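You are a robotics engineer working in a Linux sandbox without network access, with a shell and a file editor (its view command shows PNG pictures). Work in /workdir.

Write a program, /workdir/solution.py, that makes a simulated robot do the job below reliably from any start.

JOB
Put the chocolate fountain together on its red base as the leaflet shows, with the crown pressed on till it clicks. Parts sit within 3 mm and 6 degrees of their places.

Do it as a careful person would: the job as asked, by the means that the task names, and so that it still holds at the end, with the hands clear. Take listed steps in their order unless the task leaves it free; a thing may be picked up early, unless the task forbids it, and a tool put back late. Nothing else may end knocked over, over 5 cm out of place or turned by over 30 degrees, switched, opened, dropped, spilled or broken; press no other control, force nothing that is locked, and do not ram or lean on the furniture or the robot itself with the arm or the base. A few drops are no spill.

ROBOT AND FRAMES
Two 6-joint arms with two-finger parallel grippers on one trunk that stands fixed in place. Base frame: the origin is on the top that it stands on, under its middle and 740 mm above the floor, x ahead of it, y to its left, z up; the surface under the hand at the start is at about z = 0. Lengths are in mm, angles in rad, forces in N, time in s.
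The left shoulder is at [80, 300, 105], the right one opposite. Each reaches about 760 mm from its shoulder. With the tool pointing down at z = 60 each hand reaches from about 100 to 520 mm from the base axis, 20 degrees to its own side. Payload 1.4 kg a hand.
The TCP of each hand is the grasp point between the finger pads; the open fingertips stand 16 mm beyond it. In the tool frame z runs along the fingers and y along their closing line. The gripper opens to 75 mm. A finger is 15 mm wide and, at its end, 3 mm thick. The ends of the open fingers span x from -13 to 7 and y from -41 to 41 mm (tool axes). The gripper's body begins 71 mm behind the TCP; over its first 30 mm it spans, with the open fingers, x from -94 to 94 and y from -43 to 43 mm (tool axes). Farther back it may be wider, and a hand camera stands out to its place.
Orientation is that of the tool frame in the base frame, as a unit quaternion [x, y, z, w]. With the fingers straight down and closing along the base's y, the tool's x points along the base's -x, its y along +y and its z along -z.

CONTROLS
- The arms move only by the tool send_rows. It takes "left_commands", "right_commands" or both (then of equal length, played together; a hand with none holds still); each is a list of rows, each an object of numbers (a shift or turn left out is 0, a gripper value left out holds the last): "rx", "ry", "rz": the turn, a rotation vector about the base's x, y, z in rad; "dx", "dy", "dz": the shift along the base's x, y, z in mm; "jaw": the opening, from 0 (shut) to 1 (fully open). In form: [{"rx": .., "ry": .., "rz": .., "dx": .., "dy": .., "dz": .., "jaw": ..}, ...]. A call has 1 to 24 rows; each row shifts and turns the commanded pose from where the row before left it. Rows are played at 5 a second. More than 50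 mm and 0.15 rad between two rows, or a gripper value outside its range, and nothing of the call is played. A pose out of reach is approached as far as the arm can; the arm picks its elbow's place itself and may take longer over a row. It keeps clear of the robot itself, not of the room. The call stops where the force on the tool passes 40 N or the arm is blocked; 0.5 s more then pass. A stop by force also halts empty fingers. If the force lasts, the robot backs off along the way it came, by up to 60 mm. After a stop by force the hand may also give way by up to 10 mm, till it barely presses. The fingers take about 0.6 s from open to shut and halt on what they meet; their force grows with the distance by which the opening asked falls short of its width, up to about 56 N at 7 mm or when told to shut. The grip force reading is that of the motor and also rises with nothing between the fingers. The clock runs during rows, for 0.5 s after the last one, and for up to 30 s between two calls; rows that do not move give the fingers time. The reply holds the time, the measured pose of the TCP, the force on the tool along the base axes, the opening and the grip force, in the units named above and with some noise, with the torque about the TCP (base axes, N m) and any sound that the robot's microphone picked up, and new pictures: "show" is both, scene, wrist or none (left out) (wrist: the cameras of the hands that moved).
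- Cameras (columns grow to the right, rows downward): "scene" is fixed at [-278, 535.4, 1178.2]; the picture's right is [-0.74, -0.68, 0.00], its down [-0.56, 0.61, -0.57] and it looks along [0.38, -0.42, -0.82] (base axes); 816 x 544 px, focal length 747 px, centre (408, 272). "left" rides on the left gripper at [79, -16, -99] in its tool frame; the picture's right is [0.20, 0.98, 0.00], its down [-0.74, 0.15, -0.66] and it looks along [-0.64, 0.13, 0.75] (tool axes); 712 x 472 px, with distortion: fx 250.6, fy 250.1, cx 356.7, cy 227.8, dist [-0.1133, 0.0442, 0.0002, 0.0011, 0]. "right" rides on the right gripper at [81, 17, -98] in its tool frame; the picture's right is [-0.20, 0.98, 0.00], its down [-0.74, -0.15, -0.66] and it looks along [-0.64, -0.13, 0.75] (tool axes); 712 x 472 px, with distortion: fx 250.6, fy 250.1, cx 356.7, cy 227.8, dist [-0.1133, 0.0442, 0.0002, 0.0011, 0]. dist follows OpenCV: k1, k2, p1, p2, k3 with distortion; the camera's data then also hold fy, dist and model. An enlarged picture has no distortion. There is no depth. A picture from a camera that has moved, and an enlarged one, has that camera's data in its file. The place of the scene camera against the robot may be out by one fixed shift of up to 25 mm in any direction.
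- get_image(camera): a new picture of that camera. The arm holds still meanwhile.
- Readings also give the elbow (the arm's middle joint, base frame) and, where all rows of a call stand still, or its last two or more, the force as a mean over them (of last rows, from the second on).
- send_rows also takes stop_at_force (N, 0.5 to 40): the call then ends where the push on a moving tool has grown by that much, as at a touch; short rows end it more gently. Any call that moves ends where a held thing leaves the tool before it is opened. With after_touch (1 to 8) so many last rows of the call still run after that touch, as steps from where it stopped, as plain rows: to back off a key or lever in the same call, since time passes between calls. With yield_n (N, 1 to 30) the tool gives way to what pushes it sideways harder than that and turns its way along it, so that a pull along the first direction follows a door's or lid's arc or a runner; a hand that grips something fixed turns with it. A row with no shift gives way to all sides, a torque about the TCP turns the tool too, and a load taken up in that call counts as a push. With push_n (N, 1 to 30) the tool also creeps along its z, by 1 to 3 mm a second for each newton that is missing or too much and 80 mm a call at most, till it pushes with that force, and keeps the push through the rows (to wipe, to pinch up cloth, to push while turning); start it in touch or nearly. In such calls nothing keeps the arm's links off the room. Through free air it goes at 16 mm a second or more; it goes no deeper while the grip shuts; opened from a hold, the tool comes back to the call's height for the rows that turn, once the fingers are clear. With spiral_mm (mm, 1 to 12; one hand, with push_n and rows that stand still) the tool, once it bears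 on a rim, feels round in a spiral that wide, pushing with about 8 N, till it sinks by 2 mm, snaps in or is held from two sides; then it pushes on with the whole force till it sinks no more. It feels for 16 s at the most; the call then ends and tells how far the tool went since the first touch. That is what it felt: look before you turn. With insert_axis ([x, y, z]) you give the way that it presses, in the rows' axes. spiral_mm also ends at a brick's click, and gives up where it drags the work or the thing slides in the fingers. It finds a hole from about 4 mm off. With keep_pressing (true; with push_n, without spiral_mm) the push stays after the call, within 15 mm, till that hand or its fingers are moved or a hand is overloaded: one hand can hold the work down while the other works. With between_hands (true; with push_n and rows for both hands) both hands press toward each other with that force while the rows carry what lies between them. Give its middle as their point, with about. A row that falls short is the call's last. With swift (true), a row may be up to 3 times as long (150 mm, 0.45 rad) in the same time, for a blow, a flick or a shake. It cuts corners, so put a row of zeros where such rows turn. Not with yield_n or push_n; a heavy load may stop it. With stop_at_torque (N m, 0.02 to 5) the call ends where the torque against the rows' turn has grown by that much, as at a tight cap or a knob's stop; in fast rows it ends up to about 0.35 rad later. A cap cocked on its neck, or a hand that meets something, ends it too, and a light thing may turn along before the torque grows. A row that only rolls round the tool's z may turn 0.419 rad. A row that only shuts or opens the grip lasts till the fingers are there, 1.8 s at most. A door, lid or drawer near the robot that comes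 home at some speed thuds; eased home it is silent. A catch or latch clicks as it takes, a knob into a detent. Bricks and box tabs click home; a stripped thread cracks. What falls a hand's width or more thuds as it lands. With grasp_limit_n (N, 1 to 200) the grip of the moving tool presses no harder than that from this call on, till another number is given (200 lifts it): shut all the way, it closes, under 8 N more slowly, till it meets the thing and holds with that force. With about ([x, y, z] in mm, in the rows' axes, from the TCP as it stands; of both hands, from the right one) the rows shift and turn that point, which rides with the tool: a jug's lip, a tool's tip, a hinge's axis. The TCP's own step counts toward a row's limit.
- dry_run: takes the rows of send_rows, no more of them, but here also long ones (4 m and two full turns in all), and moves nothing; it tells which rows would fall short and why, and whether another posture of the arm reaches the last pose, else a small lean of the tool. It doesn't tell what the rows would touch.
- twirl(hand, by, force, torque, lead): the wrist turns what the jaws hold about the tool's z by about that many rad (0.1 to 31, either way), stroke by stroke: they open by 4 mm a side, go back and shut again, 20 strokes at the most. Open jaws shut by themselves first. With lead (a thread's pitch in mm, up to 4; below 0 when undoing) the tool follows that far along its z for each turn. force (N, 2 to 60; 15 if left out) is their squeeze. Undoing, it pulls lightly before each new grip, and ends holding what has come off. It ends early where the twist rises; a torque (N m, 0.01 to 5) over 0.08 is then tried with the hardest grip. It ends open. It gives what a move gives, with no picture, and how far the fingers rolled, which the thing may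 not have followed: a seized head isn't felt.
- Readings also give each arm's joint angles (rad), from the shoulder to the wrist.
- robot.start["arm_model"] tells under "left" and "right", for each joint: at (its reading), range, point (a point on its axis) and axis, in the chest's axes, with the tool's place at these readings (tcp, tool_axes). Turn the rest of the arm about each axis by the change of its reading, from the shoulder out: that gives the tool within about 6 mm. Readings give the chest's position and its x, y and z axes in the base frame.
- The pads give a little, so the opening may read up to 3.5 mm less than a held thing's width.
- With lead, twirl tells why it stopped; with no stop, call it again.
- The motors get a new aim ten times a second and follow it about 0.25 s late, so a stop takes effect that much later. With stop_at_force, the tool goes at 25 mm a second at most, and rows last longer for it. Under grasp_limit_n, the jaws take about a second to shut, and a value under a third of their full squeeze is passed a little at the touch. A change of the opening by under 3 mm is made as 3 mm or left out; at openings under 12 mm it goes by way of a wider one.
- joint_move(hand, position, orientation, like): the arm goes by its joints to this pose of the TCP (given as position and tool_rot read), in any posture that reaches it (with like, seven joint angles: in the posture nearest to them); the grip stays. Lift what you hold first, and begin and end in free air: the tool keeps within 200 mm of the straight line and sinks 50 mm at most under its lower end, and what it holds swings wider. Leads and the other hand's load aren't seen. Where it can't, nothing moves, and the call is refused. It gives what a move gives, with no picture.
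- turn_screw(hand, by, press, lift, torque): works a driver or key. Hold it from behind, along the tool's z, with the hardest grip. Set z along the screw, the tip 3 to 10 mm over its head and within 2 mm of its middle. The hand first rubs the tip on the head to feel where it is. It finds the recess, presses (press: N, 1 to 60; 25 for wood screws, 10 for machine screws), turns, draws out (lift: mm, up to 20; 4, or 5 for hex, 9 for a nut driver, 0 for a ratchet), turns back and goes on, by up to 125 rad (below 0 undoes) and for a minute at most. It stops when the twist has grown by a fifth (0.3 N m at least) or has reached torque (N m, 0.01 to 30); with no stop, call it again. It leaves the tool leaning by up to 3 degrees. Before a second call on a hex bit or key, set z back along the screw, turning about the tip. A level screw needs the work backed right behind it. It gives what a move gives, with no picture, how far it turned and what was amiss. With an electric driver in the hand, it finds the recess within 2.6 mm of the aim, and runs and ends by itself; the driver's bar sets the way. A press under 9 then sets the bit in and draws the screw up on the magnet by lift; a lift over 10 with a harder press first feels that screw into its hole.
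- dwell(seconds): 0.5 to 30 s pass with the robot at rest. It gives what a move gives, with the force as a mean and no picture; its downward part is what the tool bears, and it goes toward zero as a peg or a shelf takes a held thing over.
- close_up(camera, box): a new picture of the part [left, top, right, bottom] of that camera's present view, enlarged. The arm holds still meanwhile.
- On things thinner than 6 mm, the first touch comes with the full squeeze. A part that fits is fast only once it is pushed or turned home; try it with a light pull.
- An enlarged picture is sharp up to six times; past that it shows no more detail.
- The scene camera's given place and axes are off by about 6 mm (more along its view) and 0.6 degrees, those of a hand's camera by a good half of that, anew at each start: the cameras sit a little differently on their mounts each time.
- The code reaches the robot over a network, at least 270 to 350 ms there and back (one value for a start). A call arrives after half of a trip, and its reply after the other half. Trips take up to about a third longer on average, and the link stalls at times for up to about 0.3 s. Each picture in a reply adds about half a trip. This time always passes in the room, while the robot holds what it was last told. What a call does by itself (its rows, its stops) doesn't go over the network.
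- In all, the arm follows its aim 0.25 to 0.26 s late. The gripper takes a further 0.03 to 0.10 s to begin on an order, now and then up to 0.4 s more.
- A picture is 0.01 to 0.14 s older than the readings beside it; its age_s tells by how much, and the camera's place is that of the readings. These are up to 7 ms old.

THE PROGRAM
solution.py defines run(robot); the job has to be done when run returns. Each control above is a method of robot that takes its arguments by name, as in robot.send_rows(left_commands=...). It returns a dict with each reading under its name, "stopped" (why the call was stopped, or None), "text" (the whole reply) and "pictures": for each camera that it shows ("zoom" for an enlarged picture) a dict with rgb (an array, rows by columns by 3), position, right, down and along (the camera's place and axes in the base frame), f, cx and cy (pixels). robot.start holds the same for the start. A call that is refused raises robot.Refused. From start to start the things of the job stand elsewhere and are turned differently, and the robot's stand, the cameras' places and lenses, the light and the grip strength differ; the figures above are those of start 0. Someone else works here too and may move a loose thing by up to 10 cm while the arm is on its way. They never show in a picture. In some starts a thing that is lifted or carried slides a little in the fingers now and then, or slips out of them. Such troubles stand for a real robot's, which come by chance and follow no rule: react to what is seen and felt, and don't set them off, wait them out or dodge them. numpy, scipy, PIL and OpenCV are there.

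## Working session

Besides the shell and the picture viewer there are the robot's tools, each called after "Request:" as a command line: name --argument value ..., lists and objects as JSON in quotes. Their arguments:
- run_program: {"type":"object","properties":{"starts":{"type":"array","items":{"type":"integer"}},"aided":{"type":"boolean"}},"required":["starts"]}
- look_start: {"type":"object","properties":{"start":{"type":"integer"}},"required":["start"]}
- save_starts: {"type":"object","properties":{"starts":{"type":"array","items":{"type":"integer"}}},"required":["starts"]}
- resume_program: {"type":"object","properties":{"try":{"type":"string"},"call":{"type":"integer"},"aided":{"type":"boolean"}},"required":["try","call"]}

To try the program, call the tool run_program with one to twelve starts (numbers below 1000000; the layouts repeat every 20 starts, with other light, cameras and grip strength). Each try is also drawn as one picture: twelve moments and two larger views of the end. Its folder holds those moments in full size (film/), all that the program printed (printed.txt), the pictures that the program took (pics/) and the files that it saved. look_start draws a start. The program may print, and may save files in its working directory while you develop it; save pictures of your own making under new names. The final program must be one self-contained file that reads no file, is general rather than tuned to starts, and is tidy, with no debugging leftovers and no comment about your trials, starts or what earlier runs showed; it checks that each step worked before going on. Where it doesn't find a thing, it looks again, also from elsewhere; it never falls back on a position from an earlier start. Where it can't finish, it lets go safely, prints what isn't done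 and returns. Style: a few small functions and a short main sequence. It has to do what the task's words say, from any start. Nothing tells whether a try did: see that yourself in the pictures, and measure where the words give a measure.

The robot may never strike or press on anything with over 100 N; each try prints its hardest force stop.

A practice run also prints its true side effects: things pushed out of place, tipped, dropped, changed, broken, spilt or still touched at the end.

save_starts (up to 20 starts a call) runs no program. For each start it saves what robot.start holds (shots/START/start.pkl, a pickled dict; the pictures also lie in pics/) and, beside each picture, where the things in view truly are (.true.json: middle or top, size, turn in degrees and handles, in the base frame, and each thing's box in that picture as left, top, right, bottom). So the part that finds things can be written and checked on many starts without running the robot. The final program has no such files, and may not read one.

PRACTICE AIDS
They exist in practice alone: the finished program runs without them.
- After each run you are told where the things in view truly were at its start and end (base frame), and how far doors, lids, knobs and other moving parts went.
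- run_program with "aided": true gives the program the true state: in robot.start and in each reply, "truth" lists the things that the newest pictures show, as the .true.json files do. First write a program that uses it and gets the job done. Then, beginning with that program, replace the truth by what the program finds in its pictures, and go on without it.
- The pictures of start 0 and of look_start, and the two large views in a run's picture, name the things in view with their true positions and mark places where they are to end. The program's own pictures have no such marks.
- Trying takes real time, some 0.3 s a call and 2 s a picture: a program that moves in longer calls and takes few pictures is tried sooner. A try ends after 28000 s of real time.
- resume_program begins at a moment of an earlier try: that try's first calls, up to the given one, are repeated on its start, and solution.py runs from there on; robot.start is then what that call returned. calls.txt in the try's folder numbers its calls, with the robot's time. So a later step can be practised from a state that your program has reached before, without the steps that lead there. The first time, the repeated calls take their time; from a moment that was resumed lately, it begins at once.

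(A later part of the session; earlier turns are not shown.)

Request:
run_program --starts '[1100,1101,1102,1103,1104,1105,1106,1107,1108,1109,1110,1111]'

```text
start 1100: the program ran to its end; ended at 1148 s after 763 calls; force stops 0; side effects: none; picture: runs/043_start1100/film.png
truly, at the start (base frame, mm): red fountain base middle [290.0, -50.0, 54.0], turned -90.0 degrees; steel fountain basin middle [303.0, 179.0, 24.0], turned 179.0 degrees; white spiral auger middle [375.0, -290.0, 88.0], turned 180.0 degrees; cream fountain tower middle [375.0, -213.0, 100.0], turned -180.0 degrees; large steel tier middle [260.0, -403.0, 22.0], turned -180.0 degrees; red spacer sleeve middle [375.0, -365.0, 20.0], turned -180.0 degrees; middle steel tier middle [258.0, -250.0, 22.0], turned -180.0 degrees; red spacer sleeve middle [375.0, -438.0, 20.0], turned 180.0 degrees; small steel tier middle [360.0, 338.0, 22.0], turned 179.0 degrees; cream fountain crown middle [245.0, 340.0, 20.0], turned 179.0 degrees; brown tower tray middle [300.0, -325.0, 12.0], turned -180.0 degrees; brown basin tray middle [304.0, 239.0, 7.0], turned 179.0 degrees; fountain leaflet middle [565.0, 46.0, 133.0], turned -88.0 degrees
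truly, at the end (base frame, mm): red fountain base middle [290.0, -50.0, 54.0], turned -90.0 degrees; steel fountain basin middle [291.0, -50.0, 89.0], turned 146.0 degrees; white spiral auger middle [290.0, -50.0, 173.0], turned -152.0 degrees; cream fountain tower middle [292.0, -50.0, 169.0], turned -179.0 degrees; large steel tier middle [292.0, -51.0, 138.0], turned -154.0 degrees; middle steel tier middle [292.0, -50.0, 184.0], turned -107.0 degrees; small steel tier middle [292.0, -51.0, 230.0], turned 86.0 degrees; cream fountain crown middle [292.0, -50.0, 264.0], turned 74.0 degrees; brown tower tray middle [301.0, -325.0, 12.0], turned 180.0 degrees; brown basin tray middle [304.0, 239.0, 7.0], turned 179.0 degrees
The fountain is put together.

start 1101: the program ran to its end; ended at 1198 s after 765 calls; force stops 0; side effects: none; picture: runs/043_start1101/film.png
truly, at the start (base frame, mm): red fountain base middle [290.0, -50.0, 54.0], turned -90.0 degrees; steel fountain basin middle [308.0, 178.0, 24.0], turned 178.0 degrees; white spiral auger middle [375.0, -290.0, 88.0], turned 180.0 degrees; cream fountain tower middle [375.0, -213.0, 100.0], turned -180.0 degrees; large steel tier middle [260.0, -403.0, 22.0], turned -180.0 degrees; red spacer sleeve middle [375.0, -365.0, 20.0], turned -180.0 degrees; middle steel tier middle [258.0, -250.0, 22.0], turned -180.0 degrees; red spacer sleeve middle [375.0, -438.0, 20.0], turned 180.0 degrees; small steel tier middle [368.0, 336.0, 22.0], turned 178.0 degrees; cream fountain crown middle [253.0, 339.0, 20.0], turned 178.0 degrees; brown tower tray middle [300.0, -325.0, 12.0], turned -180.0 degrees; brown basin tray middle [310.0, 238.0, 7.0], turned 178.0 degrees; fountain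 leaflet middle [565.0, -101.0, 133.0], turned -94.0 degrees
truly, at the end (base frame, mm): red fountain base middle [290.0, -50.0, 54.0], turned -90.0 degrees; steel fountain basin middle [290.0, -51.0, 89.0], turned 148.0 degrees; cream fountain tower middle [291.0, -51.0, 169.0], turned 180.0 degrees; large steel tier middle [291.0, -51.0, 138.0], turned -158.0 degrees; middle steel tier middle [292.0, -51.0, 184.0], turned -108.0 degrees; small steel tier middle [292.0, -51.0, 230.0], turned 86.0 degrees; cream fountain crown middle [291.0, -51.0, 264.0], turned 82.0 degrees; brown tower tray middle [300.0, -325.0, 12.0], turned 180.0 degrees; brown basin tray middle [310.0, 237.0, 7.0], turned 178.0 degrees
The fountain is put together.

start 1102: the program ran to its end; ended at 1238 s after 771 calls; force stops 0; side effects: none; picture: runs/043_start1102/film.png
truly, at the start (base frame, mm): red fountain base middle [290.0, 200.0, 54.0], turned -90.0 degrees; steel fountain basin middle [332.0, 430.0, 24.0], turned -173.0 degrees; white spiral auger middle [375.0, -40.0, 88.0], turned 180.0 degrees; cream fountain tower middle [375.0, 37.0, 100.0], turned -180.0 degrees; large steel tier middle [260.0, -153.0, 22.0], turned -180.0 degrees; red spacer sleeve middle [375.0, -115.0, 20.0], turned -180.0 degrees; middle steel tier middle [258.0, 0.0, 22.0], turned -180.0 degrees; red spacer sleeve middle [375.0, -188.0, 20.0], turned 180.0 degrees; small steel tier middle [368.0, 596.0, 22.0], turned -173.0 degrees; cream fountain crown middle [253.0, 582.0, 20.0], turned -173.0 degrees; fountain leaflet middle [583.0, 175.0, 133.0], turned -90.0 degrees; brown basin tray middle [325.0, 490.0, 7.0], turned -173.0 degrees; brown tower tray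 middle [300.0, -75.0, 12.0], turned -180.0 degrees
truly, at the end (base frame, mm): red fountain base middle [290.0, 200.0, 54.0], turned -90.0 degrees; steel fountain basin middle [291.0, 200.0, 89.0], turned 168.0 degrees; white spiral auger middle [290.0, 200.0, 173.0], turned -139.0 degrees; cream fountain tower middle [291.0, 199.0, 169.0], turned 137.0 degrees; large steel tier middle [292.0, 200.0, 138.0], turned 173.0 degrees; middle steel tier middle [292.0, 200.0, 184.0], turned -147.0 degrees; small steel tier middle [291.0, 200.0, 230.0], turned 129.0 degrees; cream fountain crown middle [291.0, 199.0, 264.0], turned 109.0 degrees; brown basin tray middle [325.0, 490.0, 7.0], turned -173.0 degrees
The fountain is put together.

start 1103: the program ran to its end; ended at 1152 s after 756 calls; force stops 0; side effects: none; picture: runs/043_start1103/film.png
truly, at the start (base frame, mm): red fountain base middle [290.0, -50.0, 54.0], turned -90.0 degrees; steel fountain basin middle [310.0, 210.0, 24.0], turned 179.0 degrees; white spiral auger middle [375.0, -290.0, 88.0], turned 180.0 degrees; cream fountain tower middle [375.0, -213.0, 100.0], turned -180.0 degrees; large steel tier middle [260.0, -403.0, 22.0], turned -180.0 degrees; red spacer sleeve middle [375.0, -365.0, 20.0], turned -180.0 degrees; middle steel tier middle [258.0, -250.0, 22.0], turned -180.0 degrees; red spacer sleeve middle [375.0, -438.0, 20.0], turned 180.0 degrees; small steel tier middle [369.0, 369.0, 22.0], turned 179.0 degrees; cream fountain crown middle [254.0, 371.0, 20.0], turned 179.0 degrees; brown basin tray middle [312.0, 270.0, 7.0], turned 179.0 degrees; brown tower tray middle [300.0, -325.0, 12.0], turned -180.0 degrees; fountain leaflet middle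 [586.0, -37.0, 133.0], turned -88.0 degrees
truly, at the end (base frame, mm): red fountain base middle [290.0, -50.0, 54.0], turned -90.0 degrees; steel fountain basin middle [290.0, -51.0, 89.0], turned 162.0 degrees; cream fountain tower middle [290.0, -51.0, 169.0], turned -177.0 degrees; large steel tier middle [290.0, -51.0, 138.0], turned -152.0 degrees; middle steel tier middle [290.0, -51.0, 184.0], turned -106.0 degrees; small steel tier middle [291.0, -51.0, 230.0], turned 88.0 degrees; cream fountain crown middle [290.0, -51.0, 264.0], turned 60.0 degrees; brown tower tray middle [301.0, -325.0, 12.0], turned 180.0 degrees; brown basin tray middle [312.0, 270.0, 7.0], turned 179.0 degrees
The fountain is put together.

start 1104: the program ran to its end; ended at 1146 s after 744 calls; force stops 0; side effects: none; picture: runs/043_start1104/film.png
truly, at the start (base frame, mm): red fountain base middle [290.0, -50.0, 54.0], turned -90.0 degrees; steel fountain basin middle [329.0, 193.0, 24.0], turned -173.0 degrees; white spiral auger middle [375.0, -290.0, 88.0], turned 180.0 degrees; cream fountain tower middle [375.0, -213.0, 100.0], turned -180.0 degrees; large steel tier middle [260.0, -403.0, 22.0], turned -180.0 degrees; red spacer sleeve middle [375.0, -365.0, 20.0], turned -180.0 degrees; middle steel tier middle [258.0, -250.0, 22.0], turned -180.0 degrees; red spacer sleeve middle [375.0, -438.0, 20.0], turned 180.0 degrees; small steel tier middle [364.0, 359.0, 22.0], turned -173.0 degrees; cream fountain crown middle [249.0, 345.0, 20.0], turned -173.0 degrees; brown basin tray middle [322.0, 253.0, 7.0], turned -173.0 degrees; brown tower tray middle [300.0, -325.0, 12.0], turned -180.0 degrees; fountain leaflet middle [586.0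, -42.0, 133.0], turned -93.0 degrees
truly, at the end (base frame, mm): red fountain base middle [290.0, -50.0, 54.0], turned -90.0 degrees; steel fountain basin middle [290.0, -51.0, 89.0], turned 154.0 degrees; cream fountain tower middle [291.0, -50.0, 169.0], turned -179.0 degrees; large steel tier middle [291.0, -50.0, 138.0], turned -158.0 degrees; middle steel tier middle [291.0, -50.0, 184.0], turned 173.0 degrees; small steel tier middle [292.0, -50.0, 230.0], turned 92.0 degrees; cream fountain crown middle [291.0, -50.0, 264.0], turned 91.0 degrees; brown tower tray middle [301.0, -325.0, 12.0], turned 180.0 degrees; brown basin tray middle [322.0, 253.0, 7.0], turned -173.0 degrees
The fountain is put together.

start 1105: the program ran to its end; ended at 1295 s after 846 calls; force stops 0; side effects: none; picture: runs/043_start1105/film.png
truly, at the start (base frame, mm): red fountain base middle [290.0, 150.0, 54.0], turned -90.0 degrees; steel fountain basin middle [300.0, 365.0, 24.0], turned 180.0 degrees; white spiral auger middle [375.0, -90.0, 88.0], turned 180.0 degrees; cream fountain tower middle [375.0, -13.0, 100.0], turned -180.0 degrees; large steel tier middle [260.0, -203.0, 22.0], turned -180.0 degrees; red spacer sleeve middle [375.0, -165.0, 20.0], turned -180.0 degrees; middle steel tier middle [258.0, -50.0, 22.0], turned -180.0 degrees; red spacer sleeve middle [375.0, -238.0, 20.0], turned 180.0 degrees; small steel tier middle [355.0, 525.0, 22.0], turned -180.0 degrees; cream fountain crown middle [240.0, 525.0, 20.0], turned 180.0 degrees; brown basin tray middle [300.0, 425.0, 7.0], turned -180.0 degrees; fountain leaflet middle [558.0, 132.0, 133.0], turned -90.0 degrees; brown tower tray middle [300.0, -125.0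, 12.0], turned -180.0 degrees; folded red t-shirt middle [492.0, -306.0, -215.0], turned -91.0 degrees
truly, at the end (base frame, mm): steel fountain basin middle [291.0, 150.0, 89.0], turned 150.0 degrees; cream fountain tower middle [292.0, 150.0, 169.0], turned 133.0 degrees; large steel tier middle [292.0, 150.0, 138.0], turned -172.0 degrees; middle steel tier middle [292.0, 150.0, 184.0], turned -171.0 degrees; small steel tier middle [292.0, 149.0, 230.0], turned 108.0 degrees; cream fountain crown middle [292.0, 150.0, 264.0], turned 97.0 degrees; brown basin tray middle [300.0, 425.0, 7.0], turned -180.0 degrees; brown tower tray middle [300.0, -125.0, 12.0], turned -180.0 degrees
the basin slipped out of the fingers
the basin slipped out of the fingers
the middle tier slipped out of the fingers
The fountain is put together.

start 1106: the program ran to its end; ended at 1157 s after 765 calls; force stops 0; side effects: none; picture: runs/043_start1106/film.png
truly, at the start (base frame, mm): red fountain base middle [290.0, -50.0, 54.0], turned -90.0 degrees; steel fountain basin middle [307.0, 195.0, 24.0], turned 179.0 degrees; white spiral auger middle [375.0, -290.0, 88.0], turned 180.0 degrees; cream fountain tower middle [375.0, -213.0, 100.0], turned -180.0 degrees; large steel tier middle [260.0, -403.0, 22.0], turned -180.0 degrees; red spacer sleeve middle [375.0, -365.0, 20.0], turned -180.0 degrees; middle steel tier middle [258.0, -250.0, 22.0], turned -180.0 degrees; red spacer sleeve middle [375.0, -438.0, 20.0], turned 180.0 degrees; small steel tier middle [365.0, 354.0, 22.0], turned 179.0 degrees; cream fountain crown middle [250.0, 356.0, 20.0], turned 179.0 degrees; brown basin tray middle [308.0, 255.0, 7.0], turned 179.0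 degrees; brown tower tray middle [300.0, -325.0, 12.0], turned -180.0 degrees; fountain leaflet middle [569.0, 29.0, 133.0], turned -95.0 degrees
truly, at the end (base frame, mm): red fountain base middle [290.0, -50.0, 54.0], turned -90.0 degrees; steel fountain basin middle [291.0, -50.0, 89.0], turned 135.0 degrees; cream fountain tower middle [290.0, -49.0, 169.0], turned -178.0 degrees; large steel tier middle [291.0, -49.0, 138.0], turned -155.0 degrees; middle steel tier middle [291.0, -49.0, 184.0], turned -106.0 degrees; small steel tier middle [291.0, -49.0, 230.0], turned 83.0 degrees; cream fountain crown middle [290.0, -49.0, 264.0], turned 68.0 degrees; brown tower tray middle [300.0, -325.0, 12.0], turned 180.0 degrees; brown basin tray middle [308.0, 255.0, 7.0], turned 179.0 degrees
The fountain is put together.

start 1107: the program ran to its end; ended at 1211 s after 777 calls; force stops 0; side effects: none; picture: runs/043_start1107/film.png
truly, at the start (base frame, mm): red fountain base middle [290.0, 150.0, 54.0], turned -90.0 degrees; steel fountain basin middle [307.0, 397.0, 24.0], turned 178.0 degrees; white spiral auger middle [375.0, -90.0, 88.0], turned 180.0 degrees; cream fountain tower middle [375.0, -13.0, 100.0], turned -180.0 degrees; large steel tier middle [260.0, -203.0, 22.0], turned -180.0 degrees; red spacer sleeve middle [375.0, -165.0, 20.0], turned -180.0 degrees; middle steel tier middle [258.0, -50.0, 22.0], turned -180.0 degrees; red spacer sleeve middle [375.0, -238.0, 20.0], turned 180.0 degrees; small steel tier middle [369.0, 554.0, 22.0], turned 178.0 degrees; cream fountain crown middle [254.0, 559.0, 20.0], turned 178.0 degrees; fountain leaflet middle [583.0, 219.0, 133.0], turned -88.0 degrees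; brown basin tray middle [309.0, 457.0, 7.0], turned 178.0 degrees; brown tower tray middle [300.0, -125.0, 12.0], turned -180.0 degrees; yellow t-shirt middle [345.0, 445.0, -223.0], its own corners (two of the hem, then the upper outer ends) [[140.0, 596.0, -223.0], [140.0, 294.0, -222.0], [446.0, 215.0, -222.0], [446.0, 675.0, -222.0]], the middle of its top edge [525.0, 445.0, -223.0], 100% lying open
truly, at the end (base frame, mm): red fountain base middle [290.0, 150.0, 54.0], turned -90.0 degrees; steel fountain basin middle [290.0, 151.0, 89.0], turned 112.0 degrees; cream fountain tower middle [291.0, 151.0, 169.0], turned 122.0 degrees; large steel tier middle [291.0, 151.0, 138.0], turned -101.0 degrees; middle steel tier middle [291.0, 151.0, 184.0], turned -172.0 degrees; red spacer sleeve middle [290.0, 151.0, 216.0], turned -153.0 degrees; small steel tier middle [291.0, 151.0, 230.0], turned 104.0 degrees; cream fountain crown middle [291.0, 151.0, 264.0], turned 90.0 degrees; brown basin tray middle [309.0, 457.0, 7.0], turned 178.0 degrees; brown tower tray middle [300.0, -125.0, 12.0], turned 180.0 degrees; fountain leaflet middle [583.0, 219.0, 133.0], turned -88.0 degrees
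The fountain is put together.

start 1108: the program ran to its end; ended at 1135 s after 741 calls; force stops 0; side effects: none; picture: runs/043_start1108/film.png
truly, at the start (base frame, mm): red fountain base middle [290.0, 100.0, 54.0], turned -90.0 degrees; steel fountain basin middle [318.0, 333.0, 24.0], turned -176.0 degrees; white spiral auger middle [375.0, -140.0, 88.0], turned 180.0 degrees; cream fountain tower middle [375.0, -63.0, 100.0], turned -180.0 degrees; large steel tier middle [260.0, -253.0, 22.0], turned -180.0 degrees; red spacer sleeve middle [375.0, -215.0, 20.0], turned -180.0 degrees; middle steel tier middle [258.0, -100.0, 22.0], turned -180.0 degrees; red spacer sleeve middle [375.0, -288.0, 20.0], turned 180.0 degrees; small steel tier middle [362.0, 496.0, 22.0], turned -176.0 degrees; cream fountain crown middle [248.0, 489.0, 20.0], turned -176.0 degrees; brown basin tray middle [314.0, 393.0, 7.0], turned -176.0 degrees; brown tower tray middle [300.0, -175.0, 12.0], turned -180.0 degrees; fountain leaflet middle [563.0, 124.0, 133.0], turned -91.0 degrees
truly, at the end (base frame, mm): red fountain base middle [290.0, 100.0, 54.0], turned -90.0 degrees; steel fountain basin middle [290.0, 101.0, 89.0], turned 129.0 degrees; cream fountain tower middle [290.0, 100.0, 169.0], turned -167.0 degrees; large steel tier middle [290.0, 100.0, 138.0], turned -171.0 degrees; middle steel tier middle [291.0, 100.0, 184.0], turned -165.0 degrees; small steel tier middle [290.0, 100.0, 230.0], turned 99.0 degrees; cream fountain crown middle [290.0, 100.0, 264.0], turned 98.0 degrees; brown basin tray middle [314.0, 393.0, 7.0], turned -176.0 degrees; brown tower tray middle [300.0, -175.0, 12.0], turned -180.0 degrees
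The fountain is put together.

start 1109: the program ran to its end; ended at 1124 s after 770 calls; force stops 0; side effects: none; picture: runs/043_start1109/film.png
truly, at the start (base frame, mm): red fountain base middle [290.0, -50.0, 54.0], turned -90.0 degrees; steel fountain basin middle [304.0, 180.0, 24.0], turned 179.0 degrees; white spiral auger middle [375.0, -290.0, 88.0], turned 180.0 degrees; cream fountain tower middle [375.0, -213.0, 100.0], turned -180.0 degrees; large steel tier middle [260.0, -403.0, 22.0], turned -180.0 degrees; red spacer sleeve middle [375.0, -365.0, 20.0], turned -180.0 degrees; middle steel tier middle [258.0, -250.0, 22.0], turned -180.0 degrees; red spacer sleeve middle [375.0, -438.0, 20.0], turned 180.0 degrees; small steel tier middle [361.0, 339.0, 22.0], turned 179.0 degrees; cream fountain crown middle [246.0, 341.0, 20.0], turned 179.0 degrees; brown basin tray middle [304.0, 240.0, 7.0], turned 179.0 degrees; brown tower tray middle [300.0, -325.0, 12.0], turned -180.0 degrees; fountain leaflet middle [594.0, -19.0, 133.0], turned -90.0 degrees
truly, at the end (base frame, mm): red fountain base middle [290.0, -50.0, 54.0], turned -90.0 degrees; steel fountain basin middle [291.0, -50.0, 89.0], turned 128.0 degrees; cream fountain tower middle [291.0, -50.0, 169.0], turned -178.0 degrees; large steel tier middle [292.0, -50.0, 138.0], turned -154.0 degrees; middle steel tier middle [292.0, -50.0, 184.0], turned 179.0 degrees; small steel tier middle [292.0, -50.0, 230.0], turned 84.0 degrees; cream fountain crown middle [291.0, -50.0, 264.0], turned 68.0 degrees; brown tower tray middle [300.0, -325.0, 12.0], turned 180.0 degrees; brown basin tray middle [304.0, 240.0, 7.0], turned 179.0 degrees
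The fountain is put together.

start 1110: the program ran to its end; ended at 1165 s after 789 calls; force stops 0; side effects: none; picture: runs/043_start1110/film.png
truly, at the start (base frame, mm): red fountain base middle [290.0, -50.0, 54.0], turned -90.0 degrees; steel fountain basin middle [312.0, 222.0, 24.0], turned 180.0 degrees; white spiral auger middle [375.0, -290.0, 88.0], turned 180.0 degrees; cream fountain tower middle [375.0, -213.0, 100.0], turned -180.0 degrees; large steel tier middle [260.0, -403.0, 22.0], turned -180.0 degrees; red spacer sleeve middle [375.0, -365.0, 20.0], turned -180.0 degrees; middle steel tier middle [258.0, -250.0, 22.0], turned -180.0 degrees; red spacer sleeve middle [375.0, -438.0, 20.0], turned 180.0 degrees; small steel tier middle [369.0, 381.0, 22.0], turned 180.0 degrees; cream fountain crown middle [254.0, 382.0, 20.0], turned 180.0 degrees; brown basin tray middle [313.0, 282.0, 7.0], turned 180.0 degrees; brown tower tray middle [300.0, -325.0, 12.0], turned -180.0 degrees; fountain leaflet middle [569.0, 17.0, 133.0], turned -86.0 degrees
truly, at the end (base frame, mm): red fountain base middle [290.0, -50.0, 54.0], turned -90.0 degrees; steel fountain basin middle [291.0, -50.0, 89.0], turned 119.0 degrees; cream fountain tower middle [292.0, -50.0, 169.0], turned -180.0 degrees; large steel tier middle [292.0, -51.0, 138.0], turned -155.0 degrees; red spacer sleeve middle [291.0, -49.0, 170.0], turned -120.0 degrees; middle steel tier middle [292.0, -50.0, 184.0], turned -107.0 degrees; red spacer sleeve middle [291.0, -50.0, 216.0], turned -110.0 degrees; small steel tier middle [292.0, -50.0, 230.0], turned 88.0 degrees; cream fountain crown middle [292.0, -50.0, 264.0], turned 59.0 degrees;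 brown tower tray middle [300.0, -325.0, 12.0], turned 180.0 degrees; brown basin tray middle [313.0, 282.0, 7.0], turned 180.0 degrees
The fountain is put together.

start 1111: the program ran to its end; ended at 1152 s after 738 calls; force stops 0; side effects: none; picture: runs/043_start1111/film.png
truly, at the start (base frame, mm): red fountain base middle [290.0, -50.0, 54.0], turned -90.0 degrees; steel fountain basin middle [300.0, 165.0, 24.0], turned 180.0 degrees; white spiral auger middle [375.0, -290.0, 88.0], turned 180.0 degrees; cream fountain tower middle [375.0, -213.0, 100.0], turned -180.0 degrees; large steel tier middle [260.0, -403.0, 22.0], turned -180.0 degrees; red spacer sleeve middle [375.0, -365.0, 20.0], turned -180.0 degrees; middle steel tier middle [258.0, -250.0, 22.0], turned -180.0 degrees; red spacer sleeve middle [375.0, -438.0, 20.0], turned 180.0 degrees; small steel tier middle [355.0, 325.0, 22.0], turned -180.0 degrees; cream fountain crown middle [240.0, 325.0, 20.0], turned 180.0 degrees; brown tower tray middle [300.0, -325.0, 12.0], turned -180.0 degrees; brown basin tray middle [300.0, 225.0, 7.0], turned -180.0 degrees; fountain leaflet middle [583.0, -56.0, 133.0], turned -95.0 degrees; yellow t-shirt middle [345.0, 245.0, -223.0], its own corners (two of the hem, then the upper outer ends) [[140.0, 396.0, -223.0], [140.0, 94.0, -222.0], [446.0, 15.0, -222.0], [446.0, 475.0, -222.0]], the middle of its top edge [525.0, 245.0, -223.0], 100% lying open
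truly, at the end (base frame, mm): red fountain base middle [290.0, -50.0, 54.0], turned -90.0 degrees; steel fountain basin middle [290.0, -51.0, 89.0], turned 132.0 degrees; cream fountain tower middle [290.0, -51.0, 169.0], turned -178.0 degrees; large steel tier middle [290.0, -51.0, 138.0], turned -153.0 degrees; middle steel tier middle [290.0, -51.0, 184.0], turned -106.0 degrees; small steel tier middle [290.0, -51.0, 230.0], turned 87.0 degrees; cream fountain crown middle [290.0, -51.0, 264.0], turned 75.0 degrees; brown tower tray middle [300.0, -325.0, 12.0], turned 180.0 degrees; brown basin tray middle [300.0, 225.0, 7.0], turned 180.0 degrees
The fountain is put together.
```

View /workdir/runs/043_start1105/film.png

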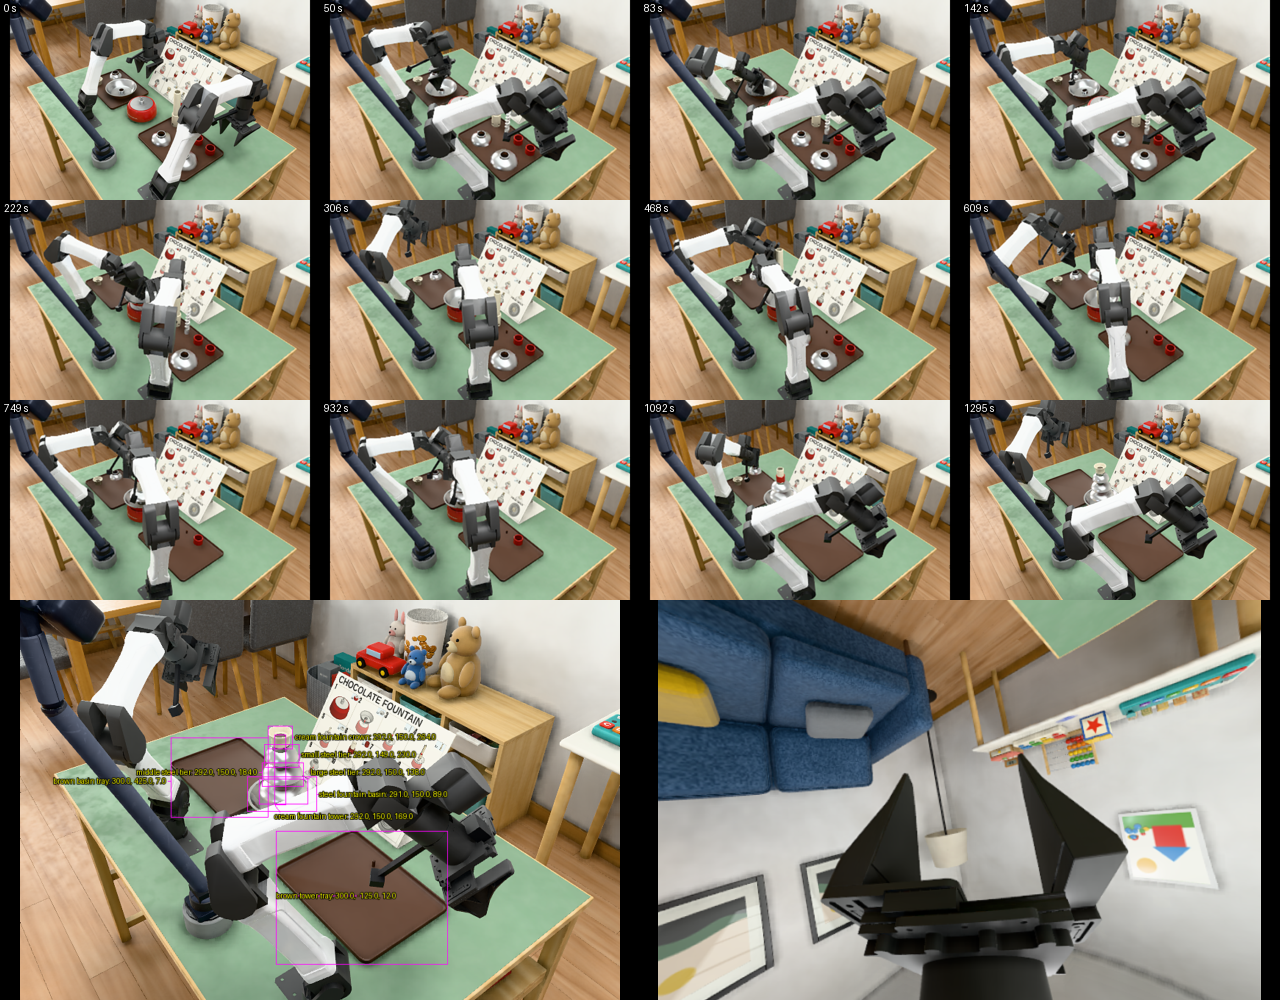

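```bash
cd /workdir/runs; ls 043_start1105/film; ls 043_start1105/pics | tail -6; python3 -c "
from PIL import Image
print(Image.open('043_start1105/film.png').size)"; grep -ciE "thud|snap|click" 043_start11*/calls.txt; tail -3 043_start1105/calls.txt
```

```text
00_0s.png
01_50s.png
02_83s.png
03_142s.png
04_222s.png
05_306s.png
06_468s.png
07_609s.png
08_749s.png
09_932s.png
10_1092s.png
11_1295s.png
887_zoom.json
887_zoom.png
900_zoom.json
900_zoom.png
901_zoom.json
901_zoom.png
(1280, 1000)
043_start1100/calls.txt:0
043_start1101/calls.txt:0
043_start1102/calls.txt:0
043_start1103/calls.txt:0
043_start1104/calls.txt:0
043_start1105/calls.txt:0
043_start1106/calls.txt:0
043_start1107/calls.txt:0
043_start1108/calls.txt:0
043_start1109/calls.txt:0
043_start1110/calls.txt:0
043_start1111/calls.txt:0
844 1287.4 s dry_run
845 1293.1 s send_rows
846 1294.3 s send_rows
```

```bash
cd /workdir/runs; python3 - <<'E'
import glob
from PIL import Image, ImageDraw
runs=sorted(glob.glob('043_start*'))
W,H=400,266
im=Image.new('RGB',(4*W,6*H))
for k,r in enumerate(runs):
    a=Image.open(sorted(glob.glob(r+'/film/*.png'))[-1]).convert('RGB').resize((W,H))
    b=Image.open(sorted(glob.glob(r+'/pics/*zoom.png'),key=lambda p:int(p.split('/')[-1].split('_')[0]))[-2]).convert('RGB').resize((W,H))
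    x,y=(k%2)*2*W,(k//2)*H
    im.paste(a,(x,y)); im.paste(b,(x+W,y)); ImageDraw.Draw(im).text((x+4,y+4),r[-4:],fill=(255,0,0))
im.save('/workdir/dev/ends_043.png')
E
```

```text
(no output)
```

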